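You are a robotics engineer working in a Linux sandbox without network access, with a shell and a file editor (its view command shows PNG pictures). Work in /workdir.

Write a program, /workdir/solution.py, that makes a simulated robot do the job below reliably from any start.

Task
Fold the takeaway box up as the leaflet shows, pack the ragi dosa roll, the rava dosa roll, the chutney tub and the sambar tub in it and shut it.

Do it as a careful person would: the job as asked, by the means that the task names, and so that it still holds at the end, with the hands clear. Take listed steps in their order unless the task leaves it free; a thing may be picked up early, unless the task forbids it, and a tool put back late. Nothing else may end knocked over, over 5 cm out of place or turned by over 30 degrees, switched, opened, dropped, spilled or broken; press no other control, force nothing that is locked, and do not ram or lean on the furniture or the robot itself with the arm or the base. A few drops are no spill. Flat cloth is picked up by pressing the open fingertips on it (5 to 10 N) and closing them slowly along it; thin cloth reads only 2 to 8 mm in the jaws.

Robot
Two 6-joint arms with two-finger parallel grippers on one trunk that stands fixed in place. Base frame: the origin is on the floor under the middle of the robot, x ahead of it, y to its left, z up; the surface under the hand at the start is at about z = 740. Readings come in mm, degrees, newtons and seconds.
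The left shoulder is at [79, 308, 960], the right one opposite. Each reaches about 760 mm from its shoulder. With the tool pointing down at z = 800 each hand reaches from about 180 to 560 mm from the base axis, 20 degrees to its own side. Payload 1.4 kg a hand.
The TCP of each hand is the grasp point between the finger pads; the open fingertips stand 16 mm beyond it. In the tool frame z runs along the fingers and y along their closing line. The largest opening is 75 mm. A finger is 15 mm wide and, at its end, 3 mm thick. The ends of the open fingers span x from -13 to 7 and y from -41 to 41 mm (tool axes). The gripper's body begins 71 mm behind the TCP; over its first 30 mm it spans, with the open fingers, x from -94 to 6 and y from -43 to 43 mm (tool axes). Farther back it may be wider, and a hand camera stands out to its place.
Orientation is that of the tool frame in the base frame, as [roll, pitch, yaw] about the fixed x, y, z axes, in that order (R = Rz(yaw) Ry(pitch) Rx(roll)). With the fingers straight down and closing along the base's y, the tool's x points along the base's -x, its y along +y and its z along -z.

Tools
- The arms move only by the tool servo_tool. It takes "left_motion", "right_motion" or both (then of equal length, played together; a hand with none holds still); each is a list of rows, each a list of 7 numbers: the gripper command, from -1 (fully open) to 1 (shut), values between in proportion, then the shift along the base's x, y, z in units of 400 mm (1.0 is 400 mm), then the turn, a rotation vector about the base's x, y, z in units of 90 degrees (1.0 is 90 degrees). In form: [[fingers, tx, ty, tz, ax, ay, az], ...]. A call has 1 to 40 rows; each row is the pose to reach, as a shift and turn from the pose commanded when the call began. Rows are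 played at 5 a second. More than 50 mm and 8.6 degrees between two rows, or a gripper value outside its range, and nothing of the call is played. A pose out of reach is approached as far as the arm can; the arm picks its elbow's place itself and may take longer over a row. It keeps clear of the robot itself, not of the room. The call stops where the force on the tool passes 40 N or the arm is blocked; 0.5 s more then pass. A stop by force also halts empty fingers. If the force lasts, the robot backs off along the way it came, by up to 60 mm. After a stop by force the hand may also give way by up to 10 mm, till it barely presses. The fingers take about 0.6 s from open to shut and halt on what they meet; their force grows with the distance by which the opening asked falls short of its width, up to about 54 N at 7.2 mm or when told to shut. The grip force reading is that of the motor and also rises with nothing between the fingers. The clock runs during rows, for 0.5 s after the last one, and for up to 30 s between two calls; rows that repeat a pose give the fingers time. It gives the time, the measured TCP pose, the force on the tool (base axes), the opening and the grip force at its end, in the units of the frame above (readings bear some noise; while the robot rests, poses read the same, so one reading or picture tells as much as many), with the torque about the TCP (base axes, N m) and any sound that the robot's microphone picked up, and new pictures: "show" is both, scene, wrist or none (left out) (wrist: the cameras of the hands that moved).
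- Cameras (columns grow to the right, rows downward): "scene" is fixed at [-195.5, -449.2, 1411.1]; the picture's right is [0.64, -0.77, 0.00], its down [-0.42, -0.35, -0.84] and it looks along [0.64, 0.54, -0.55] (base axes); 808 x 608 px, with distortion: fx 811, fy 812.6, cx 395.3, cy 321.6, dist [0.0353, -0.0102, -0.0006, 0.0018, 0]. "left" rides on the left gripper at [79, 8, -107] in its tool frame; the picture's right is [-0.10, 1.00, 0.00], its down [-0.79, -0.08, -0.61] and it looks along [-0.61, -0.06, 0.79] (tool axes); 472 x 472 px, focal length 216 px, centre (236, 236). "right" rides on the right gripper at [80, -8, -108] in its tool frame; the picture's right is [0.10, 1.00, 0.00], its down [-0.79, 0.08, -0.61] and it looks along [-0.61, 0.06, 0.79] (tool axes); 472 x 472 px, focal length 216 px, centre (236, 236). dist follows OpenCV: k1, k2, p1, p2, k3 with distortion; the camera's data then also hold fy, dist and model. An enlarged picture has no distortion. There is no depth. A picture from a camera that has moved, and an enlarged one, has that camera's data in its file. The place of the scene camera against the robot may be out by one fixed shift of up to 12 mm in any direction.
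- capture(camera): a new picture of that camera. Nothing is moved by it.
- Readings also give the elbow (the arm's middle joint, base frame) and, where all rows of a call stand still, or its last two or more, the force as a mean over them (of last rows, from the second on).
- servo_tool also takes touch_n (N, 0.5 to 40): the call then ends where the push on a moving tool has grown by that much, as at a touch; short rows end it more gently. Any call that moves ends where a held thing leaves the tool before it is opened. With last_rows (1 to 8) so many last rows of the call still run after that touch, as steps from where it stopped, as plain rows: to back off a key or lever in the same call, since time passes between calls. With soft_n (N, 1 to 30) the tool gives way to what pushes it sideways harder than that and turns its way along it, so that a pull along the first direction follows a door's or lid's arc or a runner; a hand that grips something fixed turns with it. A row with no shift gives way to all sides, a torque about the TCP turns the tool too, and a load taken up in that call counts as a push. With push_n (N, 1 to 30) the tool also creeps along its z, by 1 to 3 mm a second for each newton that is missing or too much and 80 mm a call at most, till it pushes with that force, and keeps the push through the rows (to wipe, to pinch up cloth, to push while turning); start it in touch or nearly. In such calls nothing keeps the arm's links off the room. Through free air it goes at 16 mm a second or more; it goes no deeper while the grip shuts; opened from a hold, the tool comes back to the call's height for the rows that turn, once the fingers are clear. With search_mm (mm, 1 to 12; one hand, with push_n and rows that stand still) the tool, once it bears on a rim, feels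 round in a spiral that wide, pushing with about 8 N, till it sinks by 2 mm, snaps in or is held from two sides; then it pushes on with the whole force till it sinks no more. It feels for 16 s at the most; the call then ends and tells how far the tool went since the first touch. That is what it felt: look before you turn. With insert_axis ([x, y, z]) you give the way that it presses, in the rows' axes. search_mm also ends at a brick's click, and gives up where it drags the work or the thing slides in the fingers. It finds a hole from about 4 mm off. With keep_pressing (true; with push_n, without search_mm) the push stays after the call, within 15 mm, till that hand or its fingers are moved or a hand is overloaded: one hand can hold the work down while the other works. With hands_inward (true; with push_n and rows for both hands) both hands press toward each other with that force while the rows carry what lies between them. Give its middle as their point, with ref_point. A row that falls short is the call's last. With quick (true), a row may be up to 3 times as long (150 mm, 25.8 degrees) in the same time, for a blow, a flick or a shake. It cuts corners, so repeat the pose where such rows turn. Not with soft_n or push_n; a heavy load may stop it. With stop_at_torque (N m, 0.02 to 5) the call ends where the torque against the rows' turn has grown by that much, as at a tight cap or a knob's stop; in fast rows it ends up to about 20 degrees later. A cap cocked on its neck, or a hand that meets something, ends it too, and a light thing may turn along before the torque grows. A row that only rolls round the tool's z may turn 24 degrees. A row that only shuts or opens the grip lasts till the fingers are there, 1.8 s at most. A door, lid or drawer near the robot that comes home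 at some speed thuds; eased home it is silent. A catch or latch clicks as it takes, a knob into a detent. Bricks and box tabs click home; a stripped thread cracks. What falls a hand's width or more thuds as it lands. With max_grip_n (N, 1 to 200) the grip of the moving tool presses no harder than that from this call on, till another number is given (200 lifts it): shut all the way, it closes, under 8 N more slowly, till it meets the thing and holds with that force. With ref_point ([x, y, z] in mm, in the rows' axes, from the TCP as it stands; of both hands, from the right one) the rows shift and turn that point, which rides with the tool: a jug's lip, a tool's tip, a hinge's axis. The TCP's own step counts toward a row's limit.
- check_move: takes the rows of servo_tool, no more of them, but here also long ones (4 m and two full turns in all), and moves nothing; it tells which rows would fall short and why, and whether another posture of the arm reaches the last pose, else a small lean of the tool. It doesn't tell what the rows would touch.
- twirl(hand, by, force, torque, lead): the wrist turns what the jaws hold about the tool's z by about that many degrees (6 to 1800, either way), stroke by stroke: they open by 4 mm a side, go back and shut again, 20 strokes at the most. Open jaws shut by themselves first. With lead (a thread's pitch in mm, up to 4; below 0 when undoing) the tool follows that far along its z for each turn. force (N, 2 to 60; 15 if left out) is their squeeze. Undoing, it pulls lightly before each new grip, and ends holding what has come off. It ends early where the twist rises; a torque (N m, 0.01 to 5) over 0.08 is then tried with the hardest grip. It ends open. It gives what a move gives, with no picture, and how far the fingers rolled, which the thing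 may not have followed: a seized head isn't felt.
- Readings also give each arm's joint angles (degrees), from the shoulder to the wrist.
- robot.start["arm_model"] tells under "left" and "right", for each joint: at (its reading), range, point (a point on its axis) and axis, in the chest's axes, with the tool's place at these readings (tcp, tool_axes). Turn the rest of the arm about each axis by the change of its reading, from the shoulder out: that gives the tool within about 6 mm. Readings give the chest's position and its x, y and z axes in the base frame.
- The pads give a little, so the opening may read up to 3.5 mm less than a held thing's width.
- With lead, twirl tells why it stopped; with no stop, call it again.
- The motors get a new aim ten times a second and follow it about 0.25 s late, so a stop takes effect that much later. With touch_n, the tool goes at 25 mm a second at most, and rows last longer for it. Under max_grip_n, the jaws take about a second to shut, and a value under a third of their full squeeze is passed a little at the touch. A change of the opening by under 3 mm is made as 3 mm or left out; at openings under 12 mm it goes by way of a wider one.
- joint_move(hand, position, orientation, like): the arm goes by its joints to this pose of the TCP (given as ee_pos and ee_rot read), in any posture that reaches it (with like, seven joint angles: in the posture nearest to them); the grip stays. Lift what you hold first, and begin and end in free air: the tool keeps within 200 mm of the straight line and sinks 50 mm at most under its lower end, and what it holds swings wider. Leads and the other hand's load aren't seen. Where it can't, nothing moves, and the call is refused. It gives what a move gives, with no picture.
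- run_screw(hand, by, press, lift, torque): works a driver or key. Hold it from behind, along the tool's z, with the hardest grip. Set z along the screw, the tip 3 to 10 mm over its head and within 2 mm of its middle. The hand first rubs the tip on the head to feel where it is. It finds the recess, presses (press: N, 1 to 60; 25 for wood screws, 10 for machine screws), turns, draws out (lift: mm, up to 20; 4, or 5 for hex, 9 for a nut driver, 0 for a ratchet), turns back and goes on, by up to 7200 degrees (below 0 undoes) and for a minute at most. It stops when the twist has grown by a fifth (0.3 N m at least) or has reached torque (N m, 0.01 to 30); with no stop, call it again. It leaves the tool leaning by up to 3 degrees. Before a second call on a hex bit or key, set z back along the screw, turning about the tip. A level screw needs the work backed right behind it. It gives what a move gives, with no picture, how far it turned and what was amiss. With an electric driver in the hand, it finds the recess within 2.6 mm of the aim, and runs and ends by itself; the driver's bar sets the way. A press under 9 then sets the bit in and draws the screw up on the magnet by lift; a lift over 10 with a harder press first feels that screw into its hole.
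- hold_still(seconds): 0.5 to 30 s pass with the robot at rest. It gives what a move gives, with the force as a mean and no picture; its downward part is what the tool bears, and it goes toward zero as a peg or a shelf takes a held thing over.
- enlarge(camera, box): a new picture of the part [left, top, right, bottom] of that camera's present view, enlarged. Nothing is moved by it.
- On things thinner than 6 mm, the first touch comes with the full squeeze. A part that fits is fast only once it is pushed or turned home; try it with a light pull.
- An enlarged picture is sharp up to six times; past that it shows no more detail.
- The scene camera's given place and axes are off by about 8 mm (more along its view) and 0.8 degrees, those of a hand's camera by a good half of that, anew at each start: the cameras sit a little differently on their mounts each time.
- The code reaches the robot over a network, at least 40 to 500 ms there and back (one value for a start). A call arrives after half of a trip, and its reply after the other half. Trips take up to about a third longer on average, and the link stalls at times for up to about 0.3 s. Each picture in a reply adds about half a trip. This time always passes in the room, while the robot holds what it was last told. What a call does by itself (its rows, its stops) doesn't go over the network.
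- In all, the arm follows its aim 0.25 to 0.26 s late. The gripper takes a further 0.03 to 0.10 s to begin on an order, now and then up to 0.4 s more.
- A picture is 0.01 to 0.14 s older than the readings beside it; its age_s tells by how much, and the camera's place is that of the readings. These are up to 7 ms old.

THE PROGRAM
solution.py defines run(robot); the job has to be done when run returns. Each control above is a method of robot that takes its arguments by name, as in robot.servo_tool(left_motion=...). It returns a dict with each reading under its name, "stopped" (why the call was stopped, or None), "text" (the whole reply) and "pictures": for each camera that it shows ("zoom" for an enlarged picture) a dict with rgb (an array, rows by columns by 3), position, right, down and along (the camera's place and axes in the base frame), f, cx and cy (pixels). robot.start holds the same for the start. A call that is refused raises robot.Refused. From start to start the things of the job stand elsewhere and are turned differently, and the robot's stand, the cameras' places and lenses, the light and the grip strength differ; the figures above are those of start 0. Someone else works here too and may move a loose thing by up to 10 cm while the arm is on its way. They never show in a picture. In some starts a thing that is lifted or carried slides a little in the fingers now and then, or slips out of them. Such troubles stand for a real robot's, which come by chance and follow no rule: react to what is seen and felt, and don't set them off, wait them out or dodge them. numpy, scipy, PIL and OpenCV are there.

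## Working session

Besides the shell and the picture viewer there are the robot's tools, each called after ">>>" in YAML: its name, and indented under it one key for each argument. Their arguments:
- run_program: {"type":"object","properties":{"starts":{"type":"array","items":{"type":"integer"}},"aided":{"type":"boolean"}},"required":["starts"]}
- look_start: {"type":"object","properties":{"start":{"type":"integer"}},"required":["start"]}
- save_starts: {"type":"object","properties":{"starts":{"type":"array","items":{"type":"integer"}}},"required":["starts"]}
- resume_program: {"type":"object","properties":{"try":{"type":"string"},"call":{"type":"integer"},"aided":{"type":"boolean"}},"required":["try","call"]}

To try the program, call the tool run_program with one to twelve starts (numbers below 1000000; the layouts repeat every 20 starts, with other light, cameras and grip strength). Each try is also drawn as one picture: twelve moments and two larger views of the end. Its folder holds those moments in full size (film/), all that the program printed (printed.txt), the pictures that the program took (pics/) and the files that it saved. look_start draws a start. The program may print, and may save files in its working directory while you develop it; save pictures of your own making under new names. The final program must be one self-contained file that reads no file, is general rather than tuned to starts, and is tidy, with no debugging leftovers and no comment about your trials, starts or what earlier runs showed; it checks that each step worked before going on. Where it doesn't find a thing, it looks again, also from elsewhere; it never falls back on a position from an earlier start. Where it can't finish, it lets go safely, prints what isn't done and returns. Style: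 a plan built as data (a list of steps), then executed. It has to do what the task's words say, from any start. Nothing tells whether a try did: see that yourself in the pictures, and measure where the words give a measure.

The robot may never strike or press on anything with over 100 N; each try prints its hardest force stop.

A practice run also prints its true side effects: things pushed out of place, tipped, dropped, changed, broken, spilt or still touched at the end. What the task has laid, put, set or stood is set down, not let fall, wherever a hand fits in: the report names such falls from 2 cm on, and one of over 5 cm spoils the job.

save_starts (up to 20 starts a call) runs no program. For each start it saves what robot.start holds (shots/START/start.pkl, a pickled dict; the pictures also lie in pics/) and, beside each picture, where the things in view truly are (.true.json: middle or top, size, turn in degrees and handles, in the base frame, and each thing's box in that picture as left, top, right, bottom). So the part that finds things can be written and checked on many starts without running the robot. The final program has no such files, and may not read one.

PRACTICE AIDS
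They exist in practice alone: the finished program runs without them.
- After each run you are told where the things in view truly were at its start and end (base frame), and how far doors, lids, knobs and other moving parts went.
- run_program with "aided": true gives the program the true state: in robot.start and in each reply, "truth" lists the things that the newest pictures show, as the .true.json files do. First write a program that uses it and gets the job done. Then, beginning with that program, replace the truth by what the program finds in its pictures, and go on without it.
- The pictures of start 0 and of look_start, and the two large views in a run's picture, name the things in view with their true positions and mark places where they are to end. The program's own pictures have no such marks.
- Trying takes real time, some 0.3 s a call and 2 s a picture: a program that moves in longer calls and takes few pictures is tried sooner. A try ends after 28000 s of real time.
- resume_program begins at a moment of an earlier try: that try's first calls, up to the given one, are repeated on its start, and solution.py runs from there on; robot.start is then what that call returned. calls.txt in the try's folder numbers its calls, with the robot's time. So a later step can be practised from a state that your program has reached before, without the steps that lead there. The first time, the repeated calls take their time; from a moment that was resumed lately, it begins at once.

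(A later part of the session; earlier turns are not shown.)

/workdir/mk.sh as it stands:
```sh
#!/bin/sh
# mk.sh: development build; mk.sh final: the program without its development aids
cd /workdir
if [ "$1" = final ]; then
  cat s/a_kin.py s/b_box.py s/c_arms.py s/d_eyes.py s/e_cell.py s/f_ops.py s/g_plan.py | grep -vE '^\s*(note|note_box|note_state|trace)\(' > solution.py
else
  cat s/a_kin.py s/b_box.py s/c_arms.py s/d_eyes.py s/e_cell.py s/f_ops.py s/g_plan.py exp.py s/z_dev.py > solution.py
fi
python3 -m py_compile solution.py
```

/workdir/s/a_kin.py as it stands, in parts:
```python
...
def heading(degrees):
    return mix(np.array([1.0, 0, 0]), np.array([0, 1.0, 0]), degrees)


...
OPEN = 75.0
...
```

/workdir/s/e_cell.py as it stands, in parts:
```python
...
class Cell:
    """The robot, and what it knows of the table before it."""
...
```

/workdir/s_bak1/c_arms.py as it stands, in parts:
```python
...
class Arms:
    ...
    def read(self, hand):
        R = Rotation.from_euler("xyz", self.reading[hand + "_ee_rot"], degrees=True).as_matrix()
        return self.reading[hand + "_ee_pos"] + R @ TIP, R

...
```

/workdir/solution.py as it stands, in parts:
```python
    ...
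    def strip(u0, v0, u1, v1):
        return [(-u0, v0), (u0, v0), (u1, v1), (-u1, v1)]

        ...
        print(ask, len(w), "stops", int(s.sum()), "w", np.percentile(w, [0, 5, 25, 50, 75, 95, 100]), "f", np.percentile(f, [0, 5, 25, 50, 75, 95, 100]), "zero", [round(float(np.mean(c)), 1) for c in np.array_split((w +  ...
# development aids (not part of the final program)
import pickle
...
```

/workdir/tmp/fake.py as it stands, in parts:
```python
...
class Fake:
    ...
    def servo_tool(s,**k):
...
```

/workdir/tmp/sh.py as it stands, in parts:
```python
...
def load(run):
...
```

>>> resume_program:
  try: "086_start115"
  call: 556
  aided: true

```text
start 115: the program ran to its end; ended at 1381 s after 234 calls; force stops 0; side effects: parcel roll broken; parcel roll is still touched; picture: runs/098_start115/film.png
truly, at the start (base frame, mm): takeaway box middle [303.0, 106.0, 741.0], turned -169.0 degrees; ragi dosa roll middle [453.0, -520.0, 756.0], turned 41.0 degrees; takeaway box inside top [303.0, 104.0, 743.0], turned -169.0 degrees; rava dosa roll middle [500.0, -482.0, 756.0], turned 38.0 degrees; chutney tub middle [419.0, 357.0, 754.0], turned 10.0 degrees; sambar tub middle [637.0, 362.0, 754.0], turned -13.0 degrees; takeaway box lid middle [350.0, -130.0, 741.0], turned to 0.0 degrees (shut 90.0, open 0.0); takeaway box lid flap middle [372.0, -242.0, 741.0], turned to 0.0 degrees (shut 90.0, open 0.0); takeaway box left side middle [419.0, 129.0, 741.0], turned to 0.0 degrees (shut 90.0, open 0.0); takeaway box left front ear middle [394.0, 249.0, 741.0], turned to -0.0 degrees (shut 90.0, open 0.0); takeaway box front wall middle [279.0, 227.0, 741.0], turned to -0.0 degrees (shut 90.0, open 0.0); takeaway box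 right lid wing middle [245.0, -155.0, 741.0], turned to 0.0 degrees (shut 90.0, open 0.0); takeaway box wall top middle [273.0, 256.0, 741.0], turned to -0.0 degrees (shut 90.0, open 0.0); takeaway box left lid wing middle [457.0, -113.0, 741.0], turned to 0.0 degrees (shut 90.0, open 0.0); takeaway box inner wall middle [267.0, 285.0, 741.0], turned to -0.0 degrees (shut 90.0, open 0.0); takeaway box back wall middle [327.0, -15.0, 741.0], turned to -0.0 degrees (shut 90.0, open 0.0)
truly, at the end (base frame, mm): takeaway box middle [363.0, 1.0, 741.0], turned -82.0 degrees; ragi dosa roll middle [372.0, -53.0, 755.0], turned 98.0 degrees; rava dosa roll middle [500.0, -482.0, 756.0], turned 38.0 degrees; chutney tub middle [418.0, 357.0, 754.0], turned 10.0 degrees; sambar tub middle [637.0, 362.0, 754.0], turned -13.0 degrees; steel dosa platter middle [477.0, -501.0, 744.0], turned 39.0 degrees; takeaway box left side middle [350.0, 91.0, 768.0], turned to 90.3 degrees (shut 90.0, open 0.0); takeaway box left lid wing middle [489.0, 111.0, 876.0], turned to 78.4 degrees (shut 90.0, open 0.0); takeaway box left back ear middle [448.0, 75.0, 768.0], turned to 87.1 degrees (shut 90.0, open 0.0); takeaway box right side middle [376.0, -90.0, 768.0], turned to 89.7 degrees (shut 90.0, open 0.0); takeaway box right lid wing middle [515.0, -70.0, 876.0], turned to 76.5 degrees (shut 90.0, open 0.0); takeaway box wall top middle [270.0, -13.0, 794.0], turned to 90.8 degrees (shut 90.0, open 0.0); takeaway box front wall middle [267.0, -13.0, 768.0], turned to 89.5 degrees (shut 90.0, open 0.0); takeaway box right back ear middle [464.0, -48.0, 768.0], turned to 89.4 degrees (shut 90.0, open 0.0); takeaway box lid middle [521.0, 23.0, 867.0], turned to 28.8 degrees (shut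 90.0, open 0.0); takeaway box lid flap middle [530.0, 25.0, 969.0], turned to 64.9 degrees (shut 90.0, open 0.0)
truly, parts that move: takeaway box lid turns from 90 (shut) to 0 (open) degrees: 0 at the start, 0 to 28.8 on the way, 28.8 at the end; takeaway box lid flap turns from 90 (shut) to 0 (open) degrees: 0 at the start, 0 to 64.9 on the way, 64.9 at the end; takeaway box left side turns from 90 (shut) to 0 (open) degrees: 0 at the start, 0 to 90.3 on the way, 90.3 at the end; takeaway box left front ear turns from 90 (shut) to 0 (open) degrees: -0 at the start, -0 to -0 on the way, -0 at the end; takeaway box front wall turns from 90 (shut) to 0 (open) degrees: -0 at the start, -0 to 89.5 on the way, 89.5 at the end; takeaway box right lid wing turns from 90 (shut) to 0 (open) degrees: 0 at the start, 0 to 76.5 on the way, 76.5 at the end; takeaway box wall top turns from 90 (shut) to 0 (open) degrees: -0 at the start, -0 to 90.8 on the way, 90.8 at the end; takeaway box left lid wing turns from 90 (shut) to 0 (open) degrees: 0 at the start, 0 to 78.4 on the way, 78.4 at the end
31.0 12 stops 0 w [30.6 30.6 30.6 30.6 30.6 30.6 30.6] f [0.  0.  0.  0.  0.1 0.1 0.1] zero [30.6, 30.6, 30.6, 30.6]
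30.6 25 stops 0 w [30.6 30.6 30.6 30.6 30.6 30.6 30.6] f [0.  0.  0.  0.1 0.1 0.2 0.2] zero [30.7, 30.6, 30.6, 30.6]
30.2 40 stops 0 w [30.6 30.6 30.6 30.6 30.6 30.6 30.6] f [0.  0.  0.  0.1 0.1 0.2 0.2] zero [30.7, 30.7, 30.7, 30.6]
29.8 40 stops 0 w [29.6 29.6 29.6 29.6 29.6 29.6 29.6] f [0.  0.  0.  0.1 0.1 0.2 0.2] zero [29.7, 29.6, 29.6, 29.7]
```

```bash
cd /workdir; ls runs/098_start115; sed -n '553,570p' runs/098_start115/calls.txt | cut -c1-260; wc -l runs/098_start115/calls.txt; head -c 1500 runs/098_start115/printed.txt
```

```text
calls.txt
detail.txt
film
film.png
log.pkl
printed.txt
shots.pkl
solution.py
states.pkl
553 1044.6 s servo_tool
554 1044.7 s capture
555 1046.7 s servo_tool
556 1048.2 s servo_tool
557 1049.2 s servo_tool
558 1050.8 s servo_tool
559 1051.9 s servo_tool
560 1053.5 s servo_tool
561 1054.5 s servo_tool
562 1056.2 s servo_tool
563 1057.2 s servo_tool
564 1058.9 s servo_tool
565 1059.9 s servo_tool
566 1061.6 s servo_tool
567 1062.6 s servo_tool
568 1064.2 s servo_tool
569 1065.3 s servo_tool
570 1066.9 s servo_tool
790 runs/098_start115/calls.txt
31.0 12 stops 0 w [30.6 30.6 30.6 30.6 30.6 30.6 30.6] f [0.  0.  0.  0.  0.1 0.1 0.1] zero [30.6, 30.6, 30.6, 30.6]
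30.6 25 stops 0 w [30.6 30.6 30.6 30.6 30.6 30.6 30.6] f [0.  0.  0.  0.1 0.1 0.2 0.2] zero [30.7, 30.6, 30.6, 30.6]
30.2 40 stops 0 w [30.6 30.6 30.6 30.6 30.6 30.6 30.6] f [0.  0.  0.  0.1 0.1 0.2 0.2] zero [30.7, 30.7, 30.7, 30.6]
29.8 40 stops 0 w [29.6 29.6 29.6 29.6 29.6 29.6 29.6] f [0.  0.  0.  0.1 0.1 0.2 0.2] zero [29.7, 29.6, 29.6, 29.7]
```

```bash
cd /workdir; python3 - <<'E'
import numpy as np
t=np.array([float(l.split()[1]) for l in open('runs/098_start115/calls.txt')])
d=np.diff(t)[555:]
print('open ',' '.join('%.1f'%x for x in d[0::2]))
print('close',' '.join('%.1f'%x for x in d[1::2]))
E
for i in 087 088 089 090 091 092 093 094 095 096; do echo "== $i"; cut -c1-330 runs/${i}_start115/printed.txt | head -8; done
```

```text
open  1.0 1.1 1.0 1.0 1.0 1.0 1.1 1.1 1.1 1.0 1.0 1.0 1.1 1.0 1.6 1.1 1.0 1.0 1.0 1.2 1.0 1.0 1.0 1.0 1.0 1.1 1.0 1.1 1.0 1.1 1.0 1.0 1.0 1.0 1.0 1.0 1.0 1.1 1.0 1.0 1.1 1.1 1.1 1.1 1.0 1.1 1.0 1.0 1.1 1.1 1.1 1.1 1.0 1.1 1.1 1.0 1.0 1.1 1.1 1.0 1.0 1.0 1.1 1.0 1.0 1.0 1.1 1.1 1.0 1.0 1.1 1.1 1.1 1.0 1.1 1.1 1.0 1.1 1.0 1.2 1.1 1.3 1.2 1.2 1.2 1.3 1.0 1.3 1.3 1.2 1.3 1.2 1.2 1.2 1.2 1.0 1.3 1.2 1.0 1.1 1.3 1.0 1.0 1.0 1.3 1.3 1.2 1.0 1.3 1.0 1.1 1.3 1.2 1.2 1.2 1.3 1.2
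close 1.6 1.6 1.7 1.7 1.7 1.6 1.6 1.6 1.6 1.7 1.7 1.6 1.8 2.0 1.6 1.6 1.7 1.9 1.8 1.8 1.7 1.7 2.1 2.0 2.0 1.7 1.8 1.8 2.1 1.6 1.9 1.6 1.7 1.7 1.7 1.9 1.8 1.8 1.9 1.6 1.6 1.6 1.6 1.6 2.1 1.8 1.7 1.8 1.8 1.8 1.6 1.8 1.8 1.8 1.6 1.9 1.6 1.8 1.6 1.9 1.7 1.8 1.8 1.7 1.9 1.8 1.8 1.8 1.9 1.8 1.8 1.8 1.9 1.8 1.6 1.6 1.9 1.7 1.9 1.8 1.6 1.8 1.7 1.9 1.8 1.7 1.6 1.6 1.9 1.8 1.6 1.7 1.7 1.7 1.9 1.8 1.7 1.9 1.8 1.8 1.8 1.7 1.9 1.8 1.8 1.6 1.7 1.8 1.9 1.8 1.8 1.6 1.7 1.8 1.6 1.6 1.7
== 087
1049.7 ask 27.2 {'max_grip_n': 4.5} -> 23.4 6.0 stopped in row 4 (right hand): the held thing left the tool; the commanded pose is now the measured one
t: 1049.7
left_ee_pos: [296.7, 398.6, 913.8]
left_ee_rot: [-179.5, 0.8, 176.7]
left_wrist_force: [0.5, 0.4, -0.2]
left_mean force: [-0.12, -0.65, -0.32]
left_ft_torque: [0.0, 0.0, 0.0]
left_width: 75.0
== 088
27.7/3.2 26.2/5.5! 27.0/4.2! 27.6/3.5 25.5/5.2! 27.2/3.2! 27.6/2.8 27.2/3.9! 27.6/2.8 26.4/4.5! 26.4/3.4! 26.2/4.1! 27.0/3.8! 27.6/2.5 27.0/3.5! 27.6/2.8 26.4/3.8! 26.2/4.5! 27.2/3.6! 27.6/2.2 
26.0/4.6! 26.8/3.9 26.4/3.9 24.7/6.2! 26.2/3.4! 24.9/5.1! 26.4/3.1 25.5/4.5! 25.8/3.8! 26.4/3.5 24.9/5.3! 26.4/3.1 26.0/4.0! 26.6/3.7 25.5/4.4! 25.8/4.2! 26.4/3.5 25.5/4.1! 25.5/4.6! 26.0/3.7! 
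== 089
29.4/1.8>27.2/3.9! 30.4/0.6>26.4/4.9 30.6/1.0>26.4/5.1 30.6/1.0>27.0/0.1 27.0/0.1 27.0/0.0 27.0/0.0 27.0/0.1 27.0/0.2 27.0/0.1 27.0/0.1 27.0/0.0 27.0/0.0 27.0/0.1 27.0/0.1 27.0/0.1 27.0/0.1 27.0/0.2 27.0/0.0 27.0/0.0 27.0/0.0 27.0/0.2 27.0/0.0 27.0/0.0 27.0/0.1 27.0/0.1 27.0/0.1 27.0/0.1 27.0/0.1 27.0/0.0 27.0/0.1 27.0/0.1 27.0/
30.0/0.1>27.0/0.0 30.0/0.0>26.0/0.2 31.0/0.0>27.9/0.1 30.0/0.0>26.0/0.0 26.0/0.1 26.0/0.1 27.2/0.1 27.2/0.1 28.1/0.2 26.0/0.1 26.0/0.0 26.0/0.1 26.0/0.0 27.2/0.1 26.0/0.0 26.0/0.0 26.0/0.1 26.0/0.0 27.2/0.1 26.0/0.0 26.0/0.1 26.0/0.1 27.2/0.1 26.0/0.1 26.0/0.1 26.0/0.0 26.0/0.1 26.0/0.1 26.0/0.0 26.0/0.0 
== 090
27.6/3.9 26.2/5.2 25.8/5.8 27.6/3.5 26.2/5.3 26.0/5.4 [14: 30.0->29.1] [38: 29.3->28.1] [45: 28.3->27.5] [49: crushed from 27.7, stops 34]
== 091
1 27.2: (1.2s)30.2/0.2>30.2/2.0>30.2/1.0 (1.1s)28.9/3.1>28.7/2.9>28.7/2.2 (1.0s)28.9/4.7>28.3/2.6>28.3/3.1 (1.1s)28.9/2.5>28.9/2.4>28.9/2.1 (1.2s)30.0/1.3>30.0/1.8>30.0/1.6 (1.2s)30.2/1.4>30.2/1.1>30.2/1.1 (1.1s)28.7/2.6>28.7/2.2>28.7/2.5 
2 27.2: (1.1s)30.0/1.2>26.0/5.1>26.0/5.5 (1.2s)29.4/1.4>29.4/1.6>29.4/1.4 (1.2s)27.7/10.3>26.4/4.8>26.4/4.8 (1.1s)28.1/8.1>26.6/4.8>26.6/4.7 (1.2s)27.0/6.5>26.6/4.5>26.6/4.5 (1.6s)28.1/2.7>28.1/2.3>28.1/2.6 (1.0s)29.1/8.7>27.0/4.1>27.0/4.3 
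3 27.2: (1.5s)27.0/3.7!>27.0/3.8>27.0/3.9 (1.5s)26.2/5.0!>26.2/5.5>26.2/5.8 (1.2s)26.8/5.9>26.4/5.4>26.4/5.0 (1.5s)26.4/4.9!>26.4/5.4>26.4/4.8 (1.2s)27.0/6.0>26.4/4.7>26.4/4.8 (1.2s)28.1/2.7>28.1/2.9>28.1/2.9 (1.6s)26.2/5.1!>26.2/5.0>26.2/4.9 
1 0: (1.3s)30.6/0.7>30.6/0.7>30.6/0.6 (1.2s)29.6/1.1>29.6/1.7>29.6/1.5 (1.1s)28.3/3.1>28.1/2.5>28.1/2.6 (1.2s)29.4/1.4>29.4/1.6>29.4/1.7 (1.1s)28.1/2.9>28.1/2.0>28.1/2.6 (1.2s)29.4/1.4>29.4/1.8>29.4/1.6 (1.2s)29.6/1.8>29.6/1.6>29.6/1.1 
2 0: (1.0s)28.3/11.4>26.8/4.6>26.8/4.5 (1.0s)28.1/2.1>28.1/3.2>28.1/2.6 (1.2s)27.2/4.0>27.2/3.8>27.2/3.2 (1.2s)29.4/1.4>29.4/1.3>29.4/1.6 (1.8s)26.0/5.4>26.2/5.1>26.0/5.1 (1.2s)29.4/1.1>29.4/1.4>29.4/1.1 (1.2s)27.7/5.6>27.4/3.6>27.4/3.9 
3 0: (1.2s)26.6/5.5>26.4/4.9>26.4/4.9 (1.3s)26.6/5.9>26.4/4.7>26.4/5.3 (1.4s)27.2/3.2>27.4/3.9>27.4/3.5 (1.2s)27.2/4.5>27.2/4.1>27.2/3.7 (1.3s)26.4/6.1>26.2/5.5>26.2/4.5 (1.3s)26.6/6.0>26.4/4.8>26.4/5.4 (1.3s)26.6/5.4>26.4/4.8>26.4/4.6 
== 092
cycle 6 (27.2, 0.0)
== 093
cycle 24 (27.2, 1.5); cycle 30 (27.7, 0.5); cycle 31 (27.2, 1.4); cycle 39 (27.2, 1.6); cycle 41 (23.9, 20.2); cycle 42 (25.3, 1.7); shut1 43 w [23.9 24.5 26.3 27.4 28.1 30.2 30.8 31. ] f [ 0.4  0.7  1.2  1.4  1.7  4.9 20.2] zero [31.5, 30.0, 33.9, 28.7, 28.5, 28.4, 36.9, 26.4]
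== 094
['stopped', 'text', 'every row is in reach', 'pictures']
['stopped', 'text', '16.00 times; it has an f, cx and cy of its own', 'pictures']
Traceback (most recent call last):
  File "solution.py", line 2331, in run
== 095
air 1 0.9s {'27.0/0>27.0': 50}
air 2 1.0s {'27.0/0>27.0': 50}
air 3 1.6s {'27.0/0>27.0': 30}
air 5 1.7s {'27.0/0>27.0': 30}
roll 1 27.7/4>27.7/4 26.4/6!>26.4/6 25.5/6!>25.5/6 26.4/4!>26.4/4 26.4/3!>26.4/4 26.4/4!>26.4/4 26.6/3!>26.6/4 27.6/0!>27.6/0 27.6/0>27.6/0 27.6/0>27.6/0 27.6/0>27.6/0 27.6/0>27.6/0 27.6/0>27.6/0 27.6/0>27.6/0 27.6/0>27.6/0 27.6/0>27.6/0 27.6/0>27.6/0 27.6/0>27.6/0 27.6/0>27.6/0 27.6/0>27.6/0
roll 2 27.6/0>27.6/0 27.6/0>27.6/0 27.6/0>27.6/0 27.6/0>27.6/0 27.6/0>27.6/0 27.6/0>27.6/0 27.6/0>27.6/0 27.6/0>27.6/0 27.6/0>27.6/0 27.6/0>27.6/0
roll 3 27.6/0>27.6/0 27.6/0>27.6/0 27.6/0>27.7/0 27.7/0>27.7/0 27.7/0>27.7/0 27.7/0>27.7/0 27.7/0>27.7/0 27.7/0>27.7/0 27.7/0>27.7/0 27.7/0>27.7/0
roll 5 27.7/0>27.7/0 27.7/0>27.7/0 27.7/0>27.7/0 27.7/0>27.7/0 27.7/0>27.7/0 27.7/0>27.7/0 27.7/0>27.7/0 27.7/0>27.7/0 27.7/0>27.7/0 27.7/0>27.7/0
== 096
29.2 120 w [27.9 28.1 28.1 29.3 29.4 29.4 29.4 29.4] f [0.  0.  0.  0.1 0.2 3.  3.4] zero [30.4, 30.2, 30.2, 30.1, 30.3, 30.3, 30.3, 30.3]
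numpy/_core/fromnumeric.py:3860: RuntimeWarning: Mean of empty slice.
  return _methods._mean(a, axis=axis, dtype=dtype,
numpy/_core/_methods.py:144: RuntimeWarning: invalid value encountered in scalar divide
  ret = ret.dtype.type(ret / rcount)
28.6 150 w [28.3 28.3 28.5 28.5 28.5 28.7 28.7 28.7] f [0.  0.  0.  0.1 0.1 0.2 0.2] zero [nan, nan, nan, nan, nan, nan, nan, nan]
cycle 0 (27.7, 0.0); cycle 1 (27.7, 0.3); cycle 2 (27.7, 0.0); cycle 3 (27.7, 0.3); cycle 5 (27.9, 0.1); cycle 6 (27.9, 0.3); cycle 7 (28.1, 0.0); cycle 8 (28.1, 0.2); cycle 11 (28.1, 0.0); cycle 104 (27.6, 0.4); cycle 105 (27.6, 0.6); cycle 106 (27.7, 0.5); cycle 107 (27.7, 0.1); cycle 108 (27.7, 0.2); cycle 110 (27.9, 0.4); cy
```

```bash
cd /workdir; cat > exp.py <<'E'


def run(robot):
    cell = Cell(robot)
    def go(w, n, dz=0, **k):
        return robot.servo_tool(right_motion=[[1 - 2 * w / OPEN, 0, 0, 0, 0, 0, 0] for i in range(n)], **k)
    go(38, 2, max_grip_n=200)
    go(35, 2)
    for ask, n in ((29.2, 170),):
        out = []
        for i in range(n):
            r0 = go(32.3, 2)
            r = go(ask, 5)
            s, dt = bool(r["stopped"]), r["t"] - r0["t"]
            if r["stopped"]: r = robot.hold_still(seconds=0.8)
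            out.append((r["right_width"], r["right_finger_force"], s, r0["right_width"], dt))
        w, f, s, w0, dt = np.array(out).T
        print(ask, len(w), "stops", int(s.sum()), "w0", np.percentile(w0, [0, 5, 50, 95, 100]), "w", np.percentile(w, [0, 5, 25, 50, 75, 95, 100]), "f", np.percentile(f, [0, 5, 25, 50, 75, 95, 100]))
        print(" ".join(f"{a:.1f}/{b:.1f}" for a, b in zip(w[::3], f[::3])))
        pickle.dump(out, open("out.pkl", "wb"))
E
./mk.sh
```

```text
(no output)
```

>>> resume_program:
  try: "086_start115"
  call: 556
  aided: true

```text
start 115: the program ran to its end; ended at 1529 s after 358 calls; force stops 0; side effects: parcel roll broken; picture: runs/099_start115/film.png
truly, at the start (base frame, mm): takeaway box middle [303.0, 106.0, 741.0], turned -169.0 degrees; ragi dosa roll middle [453.0, -520.0, 756.0], turned 41.0 degrees; takeaway box inside top [303.0, 104.0, 743.0], turned -169.0 degrees; rava dosa roll middle [500.0, -482.0, 756.0], turned 38.0 degrees; chutney tub middle [419.0, 357.0, 754.0], turned 10.0 degrees; sambar tub middle [637.0, 362.0, 754.0], turned -13.0 degrees; takeaway box lid middle [350.0, -130.0, 741.0], turned to 0.0 degrees (shut 90.0, open 0.0); takeaway box lid flap middle [372.0, -242.0, 741.0], turned to 0.0 degrees (shut 90.0, open 0.0); takeaway box left side middle [419.0, 129.0, 741.0], turned to 0.0 degrees (shut 90.0, open 0.0); takeaway box left front ear middle [394.0, 249.0, 741.0], turned to -0.0 degrees (shut 90.0, open 0.0); takeaway box front wall middle [279.0, 227.0, 741.0], turned to -0.0 degrees (shut 90.0, open 0.0); takeaway box right lid wing middle [245.0, -155.0, 741.0], turned to 0.0 degrees (shut 90.0, open 0.0); takeaway box wall top middle [273.0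, 256.0, 741.0], turned to -0.0 degrees (shut 90.0, open 0.0); takeaway box left lid wing middle [457.0, -113.0, 741.0], turned to 0.0 degrees (shut 90.0, open 0.0); takeaway box inner wall middle [267.0, 285.0, 741.0], turned to -0.0 degrees (shut 90.0, open 0.0); takeaway box back wall middle [327.0, -15.0, 741.0], turned to -0.0 degrees (shut 90.0, open 0.0)
truly, at the end (base frame, mm): takeaway box middle [363.0, 1.0, 741.0], turned -82.0 degrees; ragi dosa roll middle [372.0, -53.0, 755.0], turned 98.0 degrees; rava dosa roll middle [501.0, -480.0, 756.0], turned 38.0 degrees; chutney tub middle [418.0, 357.0, 754.0], turned 10.0 degrees; sambar tub middle [637.0, 362.0, 754.0], turned -13.0 degrees; steel dosa platter middle [477.0, -501.0, 744.0], turned 39.0 degrees; takeaway box left side middle [350.0, 91.0, 768.0], turned to 90.3 degrees (shut 90.0, open 0.0); takeaway box left lid wing middle [489.0, 111.0, 876.0], turned to 78.4 degrees (shut 90.0, open 0.0); takeaway box left back ear middle [448.0, 75.0, 768.0], turned to 87.1 degrees (shut 90.0, open 0.0); takeaway box right side middle [376.0, -90.0, 768.0], turned to 89.7 degrees (shut 90.0, open 0.0); takeaway box right lid wing middle [515.0, -70.0, 876.0], turned to 76.5 degrees (shut 90.0, open 0.0); takeaway box wall top middle [270.0, -13.0, 794.0], turned to 90.8 degrees (shut 90.0, open 0.0); takeaway box front wall middle [267.0, -13.0, 768.0], turned to 89.5 degrees (shut 90.0, open 0.0); takeaway box right back ear middle [464.0, -48.0, 768.0], turned to 89.4 degrees (shut 90.0, open 0.0); takeaway box lid middle [521.0, 23.0, 867.0], turned to 28.8 degrees (shut 90.0, open 0.0); takeaway box lid flap middle [530.0, 25.0, 969.0], turned to 64.9 degrees (shut 90.0, open 0.0)
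truly, parts that move: takeaway box lid turns from 90 (shut) to 0 (open) degrees: 0 at the start, 0 to 28.8 on the way, 28.8 at the end; takeaway box lid flap turns from 90 (shut) to 0 (open) degrees: 0 at the start, 0 to 64.9 on the way, 64.9 at the end; takeaway box left side turns from 90 (shut) to 0 (open) degrees: 0 at the start, 0 to 90.3 on the way, 90.3 at the end; takeaway box left front ear turns from 90 (shut) to 0 (open) degrees: -0 at the start, -0 to -0 on the way, -0 at the end; takeaway box front wall turns from 90 (shut) to 0 (open) degrees: -0 at the start, -0 to 89.5 on the way, 89.5 at the end; takeaway box right lid wing turns from 90 (shut) to 0 (open) degrees: 0 at the start, 0 to 76.5 on the way, 76.5 at the end; takeaway box wall top turns from 90 (shut) to 0 (open) degrees: -0 at the start, -0 to 90.8 on the way, 90.8 at the end; takeaway box left lid wing turns from 90 (shut) to 0 (open) degrees: 0 at the start, 0 to 78.4 on the way, 78.4 at the end
29.2 170 stops 16 w0 [31.9 32.1 32.5 32.5 32.9] w [27.7 27.9 29.4 29.4 29.4 29.4 29.4] f [0.  0.  0.  0.1 0.2 3.2 3.7]
28.5/2.5 28.5/3.1 27.9/3.6 27.9/3.4 27.9/3.7 27.7/3.0 29.3/1.9 27.7/3.4 29.3/2.0 27.9/3.1 28.7/2.5 27.7/3.4 28.3/2.8 29.4/0.1 29.4/0.0 29.4/0.2 29.4/0.1 29.4/0.0 29.4/0.0 29.4/0.0 29.4/0.0 29.4/0.1 29.4/0.0 29.4/0.0 29.4/0.1 29.4/0.0 29.4/0.1 29.4/0.1 29.4/0.1 29.4/0.1 29.4/0.0 29.4/0.0 29.4/0.0 29.4/0.0 29.4/0.1 29.4/0.0 29.4/0.0 29.4/0.1 29.4/0.1 29.4/0.0 29.4/0.1 29.4/0.1 29.4/0.1 29.4/0.1 29.4/0.1 29.4/0.0 29.4/0.0 29.4/0.1 29.4/0.1 29.4/0.0 29.4/0.1 29.4/0.0 29.4/0.0 29.4/0.0 29.4/0.1 29.4/0.0 29.4/0.1
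```

```bash
cd /workdir; python3 - <<'E'
import pickle, numpy as np
o=pickle.load(open('runs/099_start115/out.pkl','rb'))
for i in range(0,46): print(i, "%.1f -> %.1f/%.1f %s dt %.2f"%(o[i][3],o[i][0],o[i][1],'!' if o[i][2] else ' ',o[i][4]), end=' | ' if i%3<2 else '\n')
print()
print(np.round([x[4] for x in o[46:]],1), [i for i,x in enumerate(o) if x[2]])
E
```

```text
0 32.1 -> 28.5/2.5   dt 1.60 | 1 32.5 -> 28.3/2.8 ! dt 1.50 | 2 32.5 -> 27.9/3.0   dt 1.80
3 32.1 -> 28.5/3.1   dt 1.60 | 4 32.5 -> 28.1/3.1 ! dt 1.10 | 5 32.3 -> 29.3/2.0 ! dt 1.60
6 32.3 -> 27.9/3.6   dt 1.80 | 7 31.9 -> 28.3/2.4   dt 1.80 | 8 32.5 -> 28.1/3.0   dt 1.60
9 32.3 -> 27.9/3.4   dt 1.90 | 10 31.9 -> 28.3/2.9   dt 1.80 | 11 32.5 -> 28.3/3.2 ! dt 0.90
12 32.5 -> 27.9/3.7   dt 1.80 | 13 32.1 -> 28.5/2.2   dt 1.90 | 14 32.5 -> 28.1/3.2 ! dt 1.10
15 32.1 -> 27.7/3.0   dt 1.70 | 16 32.9 -> 29.1/1.9 ! dt 1.50 | 17 32.1 -> 27.7/3.4   dt 1.80
18 32.9 -> 29.3/1.9 ! dt 1.30 | 19 32.1 -> 27.7/2.8   dt 1.70 | 20 32.9 -> 29.3/1.5 ! dt 1.10
21 32.1 -> 27.7/3.4   dt 1.90 | 22 32.9 -> 29.3/1.8 ! dt 1.50 | 23 32.1 -> 27.7/3.6   dt 1.80
24 32.9 -> 29.3/2.0 ! dt 1.00 | 25 32.1 -> 27.7/2.9   dt 1.90 | 26 31.9 -> 28.3/3.0   dt 1.60
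27 32.5 -> 27.9/3.1   dt 2.10 | 28 32.1 -> 28.5/2.5   dt 1.60 | 29 32.5 -> 28.1/3.2 ! dt 1.10
30 32.1 -> 28.7/2.5   dt 1.70 | 31 32.7 -> 28.1/2.8 ! dt 1.00 | 32 32.1 -> 29.1/1.6 ! dt 0.80
33 32.1 -> 27.7/3.4   dt 1.70 | 34 32.9 -> 29.3/2.1 ! dt 1.10 | 35 32.1 -> 27.7/3.2   dt 2.10
36 31.9 -> 28.3/2.8   dt 1.80 | 37 32.5 -> 28.7/2.5 ! dt 0.90 | 38 32.7 -> 28.1/3.2 ! dt 1.00
39 32.3 -> 29.4/0.1   dt 1.90 | 40 32.5 -> 29.4/0.1   dt 1.60 | 41 32.5 -> 29.4/0.0   dt 1.80
42 32.5 -> 29.4/0.0   dt 1.70 | 43 32.5 -> 29.4/0.0   dt 1.70 | 44 32.5 -> 29.4/0.1   dt 1.60
45 32.5 -> 29.4/0.2   dt 1.60 | 
[1.6 1.7 1.6 1.6 1.7 1.7 1.7 1.6 1.6 1.6 1.7 1.6 1.6 1.8 1.7 1.7 1.7 1.6
 1.6 1.6 1.6 1.6 1.6 1.6 1.7 1.6 1.6 1.6 1.6 1.7 1.6 1.7 1.6 1.6 1.6 1.6
 1.6 1.6 1.6 1.6 1.7 1.7 1.6 1.7 1.6 1.7 1.7 1.6 1.6 1.7 1.6 1.6 1.6 1.7
 1.6 1.6 1.6 1.6 1.7 1.7 1.7 1.6 1.6 1.6 1.6 1.7 1.7 1.7 1.6 1.6 1.6 1.6
 1.7 1.7 1.6 1.6 1.6 1.6 1.7 1.6 1.7 1.7 1.7 1.7 1.6 1.6 1.7 1.6 1.6 1.7
 1.7 1.7 1.7 1.6 1.6 1.6 1.7 1.6 1.6 1.6 1.7 1.6 1.6 1.7 1.6 1.6 1.6 1.7
 1.7 1.6 1.6 1.7 1.6 1.7 1.6 1.7 1.6 1.6 1.6 1.6 1.7 1.6 1.6 1.6] [1, 4, 5, 11, 14, 16, 18, 20, 22, 24, 29, 31, 32, 34, 37, 38]
```

```bash
cd /workdir; for i in 089 090 092 093 095 096; do echo "== $i"; python3 - <<E
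s=open('runs/${i}_start115/solution.py').read()
a=s.rfind('def run(robot):',0,s.find('# development aids'))
b=s.find('# development aids')
c=s.find('CASES = ')
print(s[a:b].strip()[:1100] if c<0 or c>a else s[c:a][:600])
E
done; cat runs/092_start115/printed.txt | cut -c1-400; cat runs/096_start115/printed.txt | grep -v Warn | cut -c1-200
```

```text
== 089
def run(robot):
    cell = Cell(robot)
    def go(w, n, **k):
        r = robot.servo_tool(right_motion=[[1 - 2 * w / OPEN, 0, 0, 0, 0, 0, 0]] * n, **k)
        return f"{r['right_width']:.1f}/{r['right_finger_force']:.1f}" + ("!" if r["stopped"] else "")
    for ask, grip, n in ((27.4, 200, 60), (27.4, 4.5, 30)):
        for i in range(n):
            a = go(ask + 3.15, 3, max_grip_n=grip)
            print(a + ">" if i < 4 else "", go(ask, 4), end=" ", sep="")
            go(34, 2, max_grip_n=200)
        print()
== 090
def run(robot):
    cell = Cell(robot)
    def go(w, n, dz=0, **k):
        r = robot.servo_tool(right_motion=[[1 - 2 * w / OPEN, 0, 0, dz / 400 * (i < n - 1 or n == 1), 0, 0, 0] for i in range(n)], **k)
        return r
    z0 = 30.0
    stops = 0
    for i in range(N):
        ask = z0 - 2.8
        r = STRATEGY(go, ask)
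        stops += bool(r["stopped"])
        r = robot.hold_still(seconds=0.8)
        w, f = r["right_width"], r["right_finger_force"]
        if i < 6: print(f"{w:.1f}/{f:.1f}", end=" ")
        z = w + f / 1.55
        if f < 1 or z < z0 - 0.7:
            if f < 1:
                print(f"[{i}: crushed from {z0:.1f}, stops {stops}]"); return
            print(f"[{i}: {z0:.1f}->{z:.1f}]", end=" "); z0 = z + 0.2
        if z0 < 23: break
        go(ask + BACK, 2, max_grip_n=200)
    print("done", i, stops)
N, BACK = 150, 20
STRATEGY = lambda go, ask: go(ask, 4, max_grip_n=200)
== 092
def run(robot):
    cell = Cell(robot)
    def go(w, n, **k):
        return robot.servo_tool(right_motion=[[1 - 2 * w / OPEN, 0, 0, 0, 0, 0, 0]] * n, **k)
    for grip, ask, n in ((1, 27.2, 220), (1.4, 27.2, 160)):
        out = []
        for i in range(n):
            go(34, 2, max_grip_n=200)
            r = go(ask, 6, max_grip_n=grip)
            if r["stopped"]: r = go(ask, 3)
            out.append((r["right_width"], r["right_finger_force"]))
            if out[-1][0] < 25.5 or out[-1][0] + out[-1][1] / 1.55 < 28.3: print("cycle", i, out[-1])
            if out[-1][1] < 0.4 and out[-1][0] < 28: return
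        w, f = np.array(out).T
        print(grip, "w", np.percentile(w, [0, 1, 5, 25, 50, 75, 95, 100]), "f", np.percentile(f, [0, 5, 25, 50, 75, 95, 100]), "zero", [round(float(np.mean(c)), 1) for c in np.array_split((w + f / 1.55)[f > 1.5], 8)])
== 093
def run(robot):
    cell = Cell(robot)
    def go(w, n, dz=0, **k):
        return robot.servo_tool(right_motion=[[1 - 2 * w / OPEN, 0, 0, dz / 400 * ((n - i + 1) % 2), 0, 0, 0] for i in range(n)], **k)
    for name, strategy, n in CASES:
        out = []
        for i in range(n):
            go(34, 2, max_grip_n=200)
            r = strategy(go)
            if r["stopped"]: r = robot.hold_still(seconds=0.8)
            out.append((r["right_width"], r["right_finger_force"]))
            if out[-1][0] < 25.5 or out[-1][0] + out[-1][1] / 1.55 < 28.3: print("cycle", i, out[-1], end="; ")
            if out[-1][0] + out[-1][1] / 1.55 < 27.5: break
        w, f = np.array(out).T
        print(name, len(w), "w", np.percentile(w, [0, 1, 5, 25, 50, 75, 95, 100]), "f", np.percentile(f, [0, 5, 25, 50, 75, 95, 100]), "zero", [round(float(np.mean(c)), 1) for c in np.array_split((w + f / 1.55)[f > 1.5], 8)])
        if len(w) < n: return
CASES = [("shut1", lambda go: go(0, 4, max_grip_n=1), 200), ("shut2", lambda go: go(0, 4, max_grip_n=2), 200)]
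== 095
def run(robot):
    cell = Cell(robot)
    def go(w, n, dz=0, **k):
        return robot.servo_tool(right_motion=[[1 - 2 * w / OPEN, 0, 0, dz * (i + 1) / n / 400, 0, 0, 0] for i in range(n)], **k)
    show = lambda r: f"{r['right_width']:.1f}/{r['right_finger_force']:.0f}" + ("!" if r["stopped"] else "")
    go(34, 4, 50, max_grip_n=200)
    for n, count in ((1, 50), (2, 50), (3, 30), (5, 30)):
        out = []
        for i in range(count):
            t = go(34, 3, -1)["t"]
            r = go(27.2, n, 1)
            out.append(show(r) + ">" + show(robot.hold_still(seconds=0.6))[:4])
        print("air", n, f"{r['t'] - t:.1f}s", dict(collections.Counter(out)))
    go(44, 3); go(44, 5, -50)
    for n, count in ((1, 20), (2, 10), (3, 10), (5, 10)):
        out = []
        for i in range(count):
            t = go(34, 3, -1)["t"]
            r = go(27.2, n, 1)
            time.sleep(1.2)
            out.append(show(r) + ">" + show(robot.hold_still(seconds=0.6)))
        print("roll", n, *out)
import time
== 096
def run(robot):
    cell = Cell(robot)
    def go(w, n, dz=0, **k):
        return robot.servo_tool(right_motion=[[1 - 2 * w / OPEN, 0, 0, dz / 400 * ((n - i + 1) % 2), 0, 0, 0] for i in range(n)], **k)
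    for name, strategy, n in CASES:
        out = []
        for i in range(n):
            go(34, 2, max_grip_n=200)
            r = strategy(go)
            if r["stopped"]: r = robot.hold_still(seconds=0.8)
            out.append((r["right_width"], r["right_finger_force"]))
            if out[-1][0] < 25.5 or out[-1][0] + out[-1][1] / 1.55 < 28.3: print("cycle", i, out[-1], end="; ")
            if out[-1][0] + out[-1][1] / 1.55 < 27.5: break
        w, f = np.array(out).T
        print(name, len(w), "w", np.percentile(w, [0, 1, 5, 25, 50, 75, 95, 100]), "f", np.percentile(f, [0, 5, 25, 50, 75, 95, 100]), "zero", [round(float(np.mean(c)), 1) for c in np.array_split((w + f / 1.55)[f > 1.5], 8)])
        if len(w) < n: return
CASES = [("29.2", lambda go: go(29.2, 4), 120), ("28.6", lambda go: go(28.6, 4), 150), ("28.0", lambda go: go(28.0, 4), 150)]
cycle 6 (27.2, 0.0)
29.2 120 w [27.9 28.1 28.1 29.3 29.4 29.4 29.4 29.4] f [0.  0.  0.  0.1 0.2 3.  3.4] zero [30.4, 30.2, 30.2, 30.1, 30.3, 30.3, 30.3, 30.3]
  return _methods._mean(a, axis=axis, dtype=dtype,
  ret = ret.dtype.type(ret / rcount)
28.6 150 w [28.3 28.3 28.5 28.5 28.5 28.7 28.7 28.7] f [0.  0.  0.  0.1 0.1 0.2 0.2] zero [nan, nan, nan, nan, nan, nan, nan, nan]
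cycle 0 (27.7, 0.0); cycle 1 (27.7, 0.3); cycle 2 (27.7, 0.0); cycle 3 (27.7, 0.3); cycle 5 (27.9, 0.1); cycle 6 (27.9, 0.3); cycle 7 (28.1, 0.0); cycle 8 (28.1, 0.2); cycle 11 (28.1, 0.0); cycle 104 
```

```bash
cd /workdir; cat runs/097_start115/printed.txt; python3 - <<'E'
import json,glob
f=sorted(glob.glob('shots/0/pics/*.true.json')+glob.glob('shots/0/*.true.json'))
print(f[:3])
for t in json.load(open(f[0])) if f else []:
    if isinstance(t,dict) and 'roll' in t.get('name',''): print(t)
E
grep -n "LOOKS" -A8 s/d_eyes.py | head -30
```

```text
z11 F0.7 32.1/0.1
29.5 z30 F1.8 29.1/0.0 | z27 F1.7 29.1/0.0 | z23 F0.8 29.1/0.0 | z21 F1.1 29.1/0.2 | z18 F1.1 29.3/0.5 | z17 F2.8 29.3/1.1 | z16 F4.4 29.3/1.3 | z14 F5.7 29.3/1.8 | z14 F8.1 29.3/1.8 [498.0, -483.0, 755.0]
  up z27 F-2.8 29.1/0.1 [498.0, -483.0, 756.0] 0
28.5 z31 F2.4 27.9/0.1 | z28 F2.2 27.9/0.1 | z23 F0.9 27.9/0.0 | z21 F1.3 27.9/0.0 | z18 F1.7 28.1/0.1 | z17 F3.2 28.1/0.7 | z17 F5.4 28.1/0.5 | z15 F6.5 28.3/1.7 | z15 F8.8 28.3/1.8 [498.0, -482.0, 755.0]
  up z29 F-0.7 27.9/0.0 [498.0, -482.0, 756.0] 0
27.5 z29 F0.9 27.0/0.1 | z25 F0.3 27.0/0.1 | z23 F0.4 27.0/0.0 | z20 F0.6 27.2/0.0 | z18 F1.8 27.2/0.8 | z17 F3.5 27.2/1.1 | z16 F4.7 27.4/1.4 | z14 F5.7 27.6/2.2 | z14 F7.9 27.6/2.0 [498.0, -482.0, 754.0]
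  up z27 F-2.5 27.0/0.0 [498.0, -482.0, 756.0] 0
['shots/0/pics/000_left.true.json', 'shots/0/pics/000_right.true.json', 'shots/0/pics/000_scene.true.json']
369:LOOKS = {
370-    "ragi dosa roll": (ROLL, 21, [({"green": 1}, band_shape), ({"brown": 1}, roll_shape)]),
371-    "rava dosa roll": (ROLL, 21, [({"green": 1}, band_shape), ({"golden": 1}, roll_shape)]),
372-    "chutney tub": (TUB, 28, [({"green": 1}, lid_shape)]),
373-    "sambar tub": (TUB, 28, [({"orange": 1.3}, lid_shape)]),
374-    "platter": (PLATTER, 6, [({"table": -0.7, "steel": 0.6}, platter_shape)]),
375-}
376-
377-
--
382:        self.size, self.yaw, self.foot = np.array(LOOKS[name][0], float), yaw, np.array([x, y, bottom])
383-        local = np.array(list(itertools.product(*(np.linspace(-s / 2, s / 2, int(s / 12) + 2) for s in self.size))))
384-        if "tub" in name:
385-            local[:, :2] *= np.minimum(1, self.size[0] / 2 / (norm(local[:, :2]) + 1e-6))[:, None]
386-        self.points = self.foot + UP * self.size[2] / 2 + local @ turn(UP, yaw).T
387-
388-
389-def spot(name, views, taken):
390-    """Where the pictures show a thing, as (x, y, yaw), and how surely."""
391:    size, height, marks = LOOKS[name]
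392-    pairs = [(from_above(views, lambda view: sum(k * view.like(colour) for colour, k in weights.items()), TABLE + height),
393-              stencil(size[1] * 0.6 + 25, shape)) for weights, shape in marks]
394-    pose, score = match(pairs, [0] if size is TUB else range(0, 180, 8), taken)
395-    return (pose, score) if size is TUB else match(pairs, pose[2] + np.arange(-6, 6.1, 1.5), taken)
396-
397-
398-def read_table(views, taken):
399-    """The x of the table's near edge, and points on whatever stands up behind the things that are known."""
```

```bash
cd /workdir; cat > exp.py <<'E'


def run(robot):
    cell = Cell(robot)
    def go(*ws, dz=0, **k):
        return robot.servo_tool(right_motion=[[1 - 2 * w / OPEN, 0, 0, dz * (i + 1) / len(ws) / 400, 0, 0, 0] for i, w in enumerate(ws)], **k)
    W = lambda r: f"{r['right_width']:.1f}" + ("!" if r["stopped"] else "")
    go(38, 38, max_grip_n=200)
    go(38, 38, 38, 38, dz=60)
    for d in (0.4, 0.8, 1.2, 1.6, 2.0, 2.4, 2.8, 3.2, 3.6, 4.0, 5.0, 6.0):
        go(45, 45); a = go(32, 32, 32); b = go(*[32 - d] * 4); c = go(*[32 - d] * 4)
        go(20, 20); a2 = go(32, 32, 32); b2 = go(*[32 + d] * 4)
        print(d, W(a), W(b), W(c), f"{b['t'] - a['t']:.1f}s |", W(a2), W(b2), end=" || ")
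    print()
    for low in (29.0, 28.4, 27.5):
        for back in (0.6, 1.2, 1.8, 2.4):
            go(45, 45); a = go(32, 32, 32); b = go(low, *[low + back] * 3); c = go(*[low + back] * 4)
            print(low, back, W(b), W(c), end=" || ")
    print()
    out = []
    for i in range(150):
        a = go(36, 36, dz=-0.6); b = go(29.2, dz=0.6)
        out.append((round(b["t"] - a["t"], 1), W(b)))
    print(sorted(collections.Counter(out).items()))
E
./mk.sh
```

```text
(no output)
```

>>> resume_program:
  try: "086_start115"
  call: 556
  aided: true

```text
start 115: the program ran to its end; ended at 1565 s after 434 calls; force stops 0; side effects: none; picture: runs/100_start115/film.png
truly, at the start (base frame, mm): takeaway box middle [303.0, 106.0, 741.0], turned -169.0 degrees; ragi dosa roll middle [453.0, -520.0, 756.0], turned 41.0 degrees; takeaway box inside top [303.0, 104.0, 743.0], turned -169.0 degrees; rava dosa roll middle [500.0, -482.0, 756.0], turned 38.0 degrees; chutney tub middle [419.0, 357.0, 754.0], turned 10.0 degrees; sambar tub middle [637.0, 362.0, 754.0], turned -13.0 degrees; takeaway box lid middle [350.0, -130.0, 741.0], turned to 0.0 degrees (shut 90.0, open 0.0); takeaway box lid flap middle [372.0, -242.0, 741.0], turned to 0.0 degrees (shut 90.0, open 0.0); takeaway box left side middle [419.0, 129.0, 741.0], turned to 0.0 degrees (shut 90.0, open 0.0); takeaway box left front ear middle [394.0, 249.0, 741.0], turned to -0.0 degrees (shut 90.0, open 0.0); takeaway box front wall middle [279.0, 227.0, 741.0], turned to -0.0 degrees (shut 90.0, open 0.0); takeaway box right lid wing middle [245.0, -155.0, 741.0], turned to 0.0 degrees (shut 90.0, open 0.0); takeaway box wall top middle [273.0, 256.0, 741.0], turned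 to -0.0 degrees (shut 90.0, open 0.0); takeaway box left lid wing middle [457.0, -113.0, 741.0], turned to 0.0 degrees (shut 90.0, open 0.0); takeaway box inner wall middle [267.0, 285.0, 741.0], turned to -0.0 degrees (shut 90.0, open 0.0); takeaway box back wall middle [327.0, -15.0, 741.0], turned to -0.0 degrees (shut 90.0, open 0.0)
truly, at the end (base frame, mm): takeaway box middle [363.0, 1.0, 741.0], turned -82.0 degrees; ragi dosa roll middle [372.0, -53.0, 755.0], turned 98.0 degrees; rava dosa roll middle [500.0, -481.0, 756.0], turned 38.0 degrees; chutney tub middle [418.0, 357.0, 754.0], turned 10.0 degrees; sambar tub middle [637.0, 362.0, 754.0], turned -13.0 degrees; steel dosa platter middle [477.0, -501.0, 744.0], turned 39.0 degrees; takeaway box left side middle [350.0, 91.0, 768.0], turned to 90.3 degrees (shut 90.0, open 0.0); takeaway box left lid wing middle [489.0, 111.0, 876.0], turned to 78.4 degrees (shut 90.0, open 0.0); takeaway box left back ear middle [448.0, 75.0, 768.0], turned to 87.1 degrees (shut 90.0, open 0.0); takeaway box right lid wing middle [515.0, -70.0, 876.0], turned to 76.5 degrees (shut 90.0, open 0.0); takeaway box right side middle [376.0, -90.0, 768.0], turned to 89.7 degrees (shut 90.0, open 0.0); takeaway box wall top middle [270.0, -13.0, 794.0], turned to 90.8 degrees (shut 90.0, open 0.0); takeaway box front wall middle [267.0, -13.0, 768.0], turned to 89.5 degrees (shut 90.0, open 0.0); takeaway box lid middle [521.0, 23.0, 867.0], turned to 28.8 degrees (shut 90.0, open 0.0); takeaway box right back ear middle [464.0, -48.0, 768.0], turned to 89.4 degrees (shut 90.0, open 0.0); takeaway box lid flap middle [530.0, 25.0, 969.0], turned to 64.9 degrees (shut 90.0, open 0.0)
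truly, parts that move: takeaway box lid turns from 90 (shut) to 0 (open) degrees: 0 at the start, 0 to 28.8 on the way, 28.8 at the end; takeaway box lid flap turns from 90 (shut) to 0 (open) degrees: 0 at the start, 0 to 64.9 on the way, 64.9 at the end; takeaway box left side turns from 90 (shut) to 0 (open) degrees: 0 at the start, 0 to 90.3 on the way, 90.3 at the end; takeaway box left front ear turns from 90 (shut) to 0 (open) degrees: -0 at the start, -0 to -0 on the way, -0 at the end; takeaway box front wall turns from 90 (shut) to 0 (open) degrees: -0 at the start, -0 to 89.5 on the way, 89.5 at the end; takeaway box right lid wing turns from 90 (shut) to 0 (open) degrees: 0 at the start, 0 to 76.5 on the way, 76.5 at the end; takeaway box wall top turns from 90 (shut) to 0 (open) degrees: -0 at the start, -0 to 90.8 on the way, 90.8 at the end; takeaway box left lid wing turns from 90 (shut) to 0 (open) degrees: 0 at the start, 0 to 78.4 on the way, 78.4 at the end
0.4 31.9 31.9 31.9 1.5s | 31.9 31.9 || 0.8 31.9 31.9 31.9 1.4s | 31.9 31.9 || 1.2 31.9 31.9 31.9 1.5s | 31.9 31.9 || 1.6 31.9 31.9 31.9 1.4s | 31.9 31.9 || 2.0 31.9 29.1 29.1 1.4s | 31.9 35.0 || 2.4 31.9 29.1 29.1 1.5s | 31.9 35.0 || 2.8 31.9 29.1 29.1 1.5s | 31.9 35.0 || 3.2 31.9 29.1 29.1 1.5s | 31.9 35.0 || 3.6 31.9 27.9 27.9 1.4s | 31.9 35.9 || 4.0 31.9 27.9 27.9 1.6s | 31.9 35.9 || 5.0 31.9 27.0 27.0 1.5s | 31.9 37.0 || 6.0 31.9 26.0 26.0 1.4s | 31.9 38.0 || 
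29.0 0.6 29.1 29.1 || 29.0 1.2 29.1 29.1 || 29.0 1.8 31.9 31.9 || 29.0 2.4 31.9 31.9 || 28.4 0.6 27.9 27.9 || 28.4 1.2 27.9 27.9 || 28.4 1.8 31.0 31.0 || 28.4 2.4 31.2 31.2 || 27.5 0.6 27.2 27.2 || 27.5 1.2 27.2 27.2 || 27.5 1.8 30.0 30.0 || 27.5 2.4 30.0 30.0 || 
[((0.8, '29.1'), 24), ((0.9, '29.1'), 20), ((1.0, '29.1'), 58), ((1.1, '29.1'), 44), ((1.2, '29.1'), 3), ((1.4, '29.1'), 1)]
```

```bash
cd /workdir; cat > exp.py <<'E'


def run(robot):
    cell = Cell(robot)
    along = heading(38)
    def go(*ws, dz=0, ds=0, **k):
        return robot.servo_tool(right_motion=[[1 - 2 * w / OPEN, *(along[:2] * ds / 400), dz / 400, 0, 0, 0] for i, w in enumerate(ws)], **k)
    W = lambda r: f"{r['right_width']:.1f}" + ("!" if r["stopped"] else "")
    go(38, 38, max_grip_n=200)
    go(38, 38, dz=40)
    for d in (0, 0.6, 1.2, 2.2, 4):
        out = []
        for k in range(4):
            a = go(70, 70, 70, 70, ds=-d); b = go(28, ds=d); out.append(f"{b['t'] - a['t']:.1f}s {W(b)}")
        print(d, *out, end=" || ")
    print()
    go(38, 38, 38, 38); go(38, 38, dz=-20); go(38, 38, 38, dz=-20)
    for low, ask, n in ((29.0, 30.3, 90), (28.0, 29.3, 90)):
        out = []
        for i in range(n):
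            go(38, 38, ds=-2.2); r0 = go(34, 34)
            r = go(low, *[ask] * 4, ds=2.2)
            s, dt = bool(r["stopped"]), r["t"] - r0["t"]
            if r["stopped"]: r = robot.hold_still(seconds=0.8)
            out.append((r["right_width"], r["right_finger_force"], s, r0["right_width"], dt))
        w, f, s, w0, dt = np.array(out).T
        print(ask, len(w), "stops", int(s.sum()), "w0", np.percentile(w0, [0, 5, 50, 95, 100]), "w", np.percentile(w, [0, 5, 25, 50, 75, 95, 100]), "f", np.percentile(f, [0, 5, 25, 50, 75, 95, 100]))
        print(" ".join(f"{a:.1f}/{b:.1f}" for a, b in zip(w[::5], f[::5])))
        pickle.dump(out, open(f"out{ask}.pkl", "wb"))
E
./mk.sh
```

```text
(no output)
```

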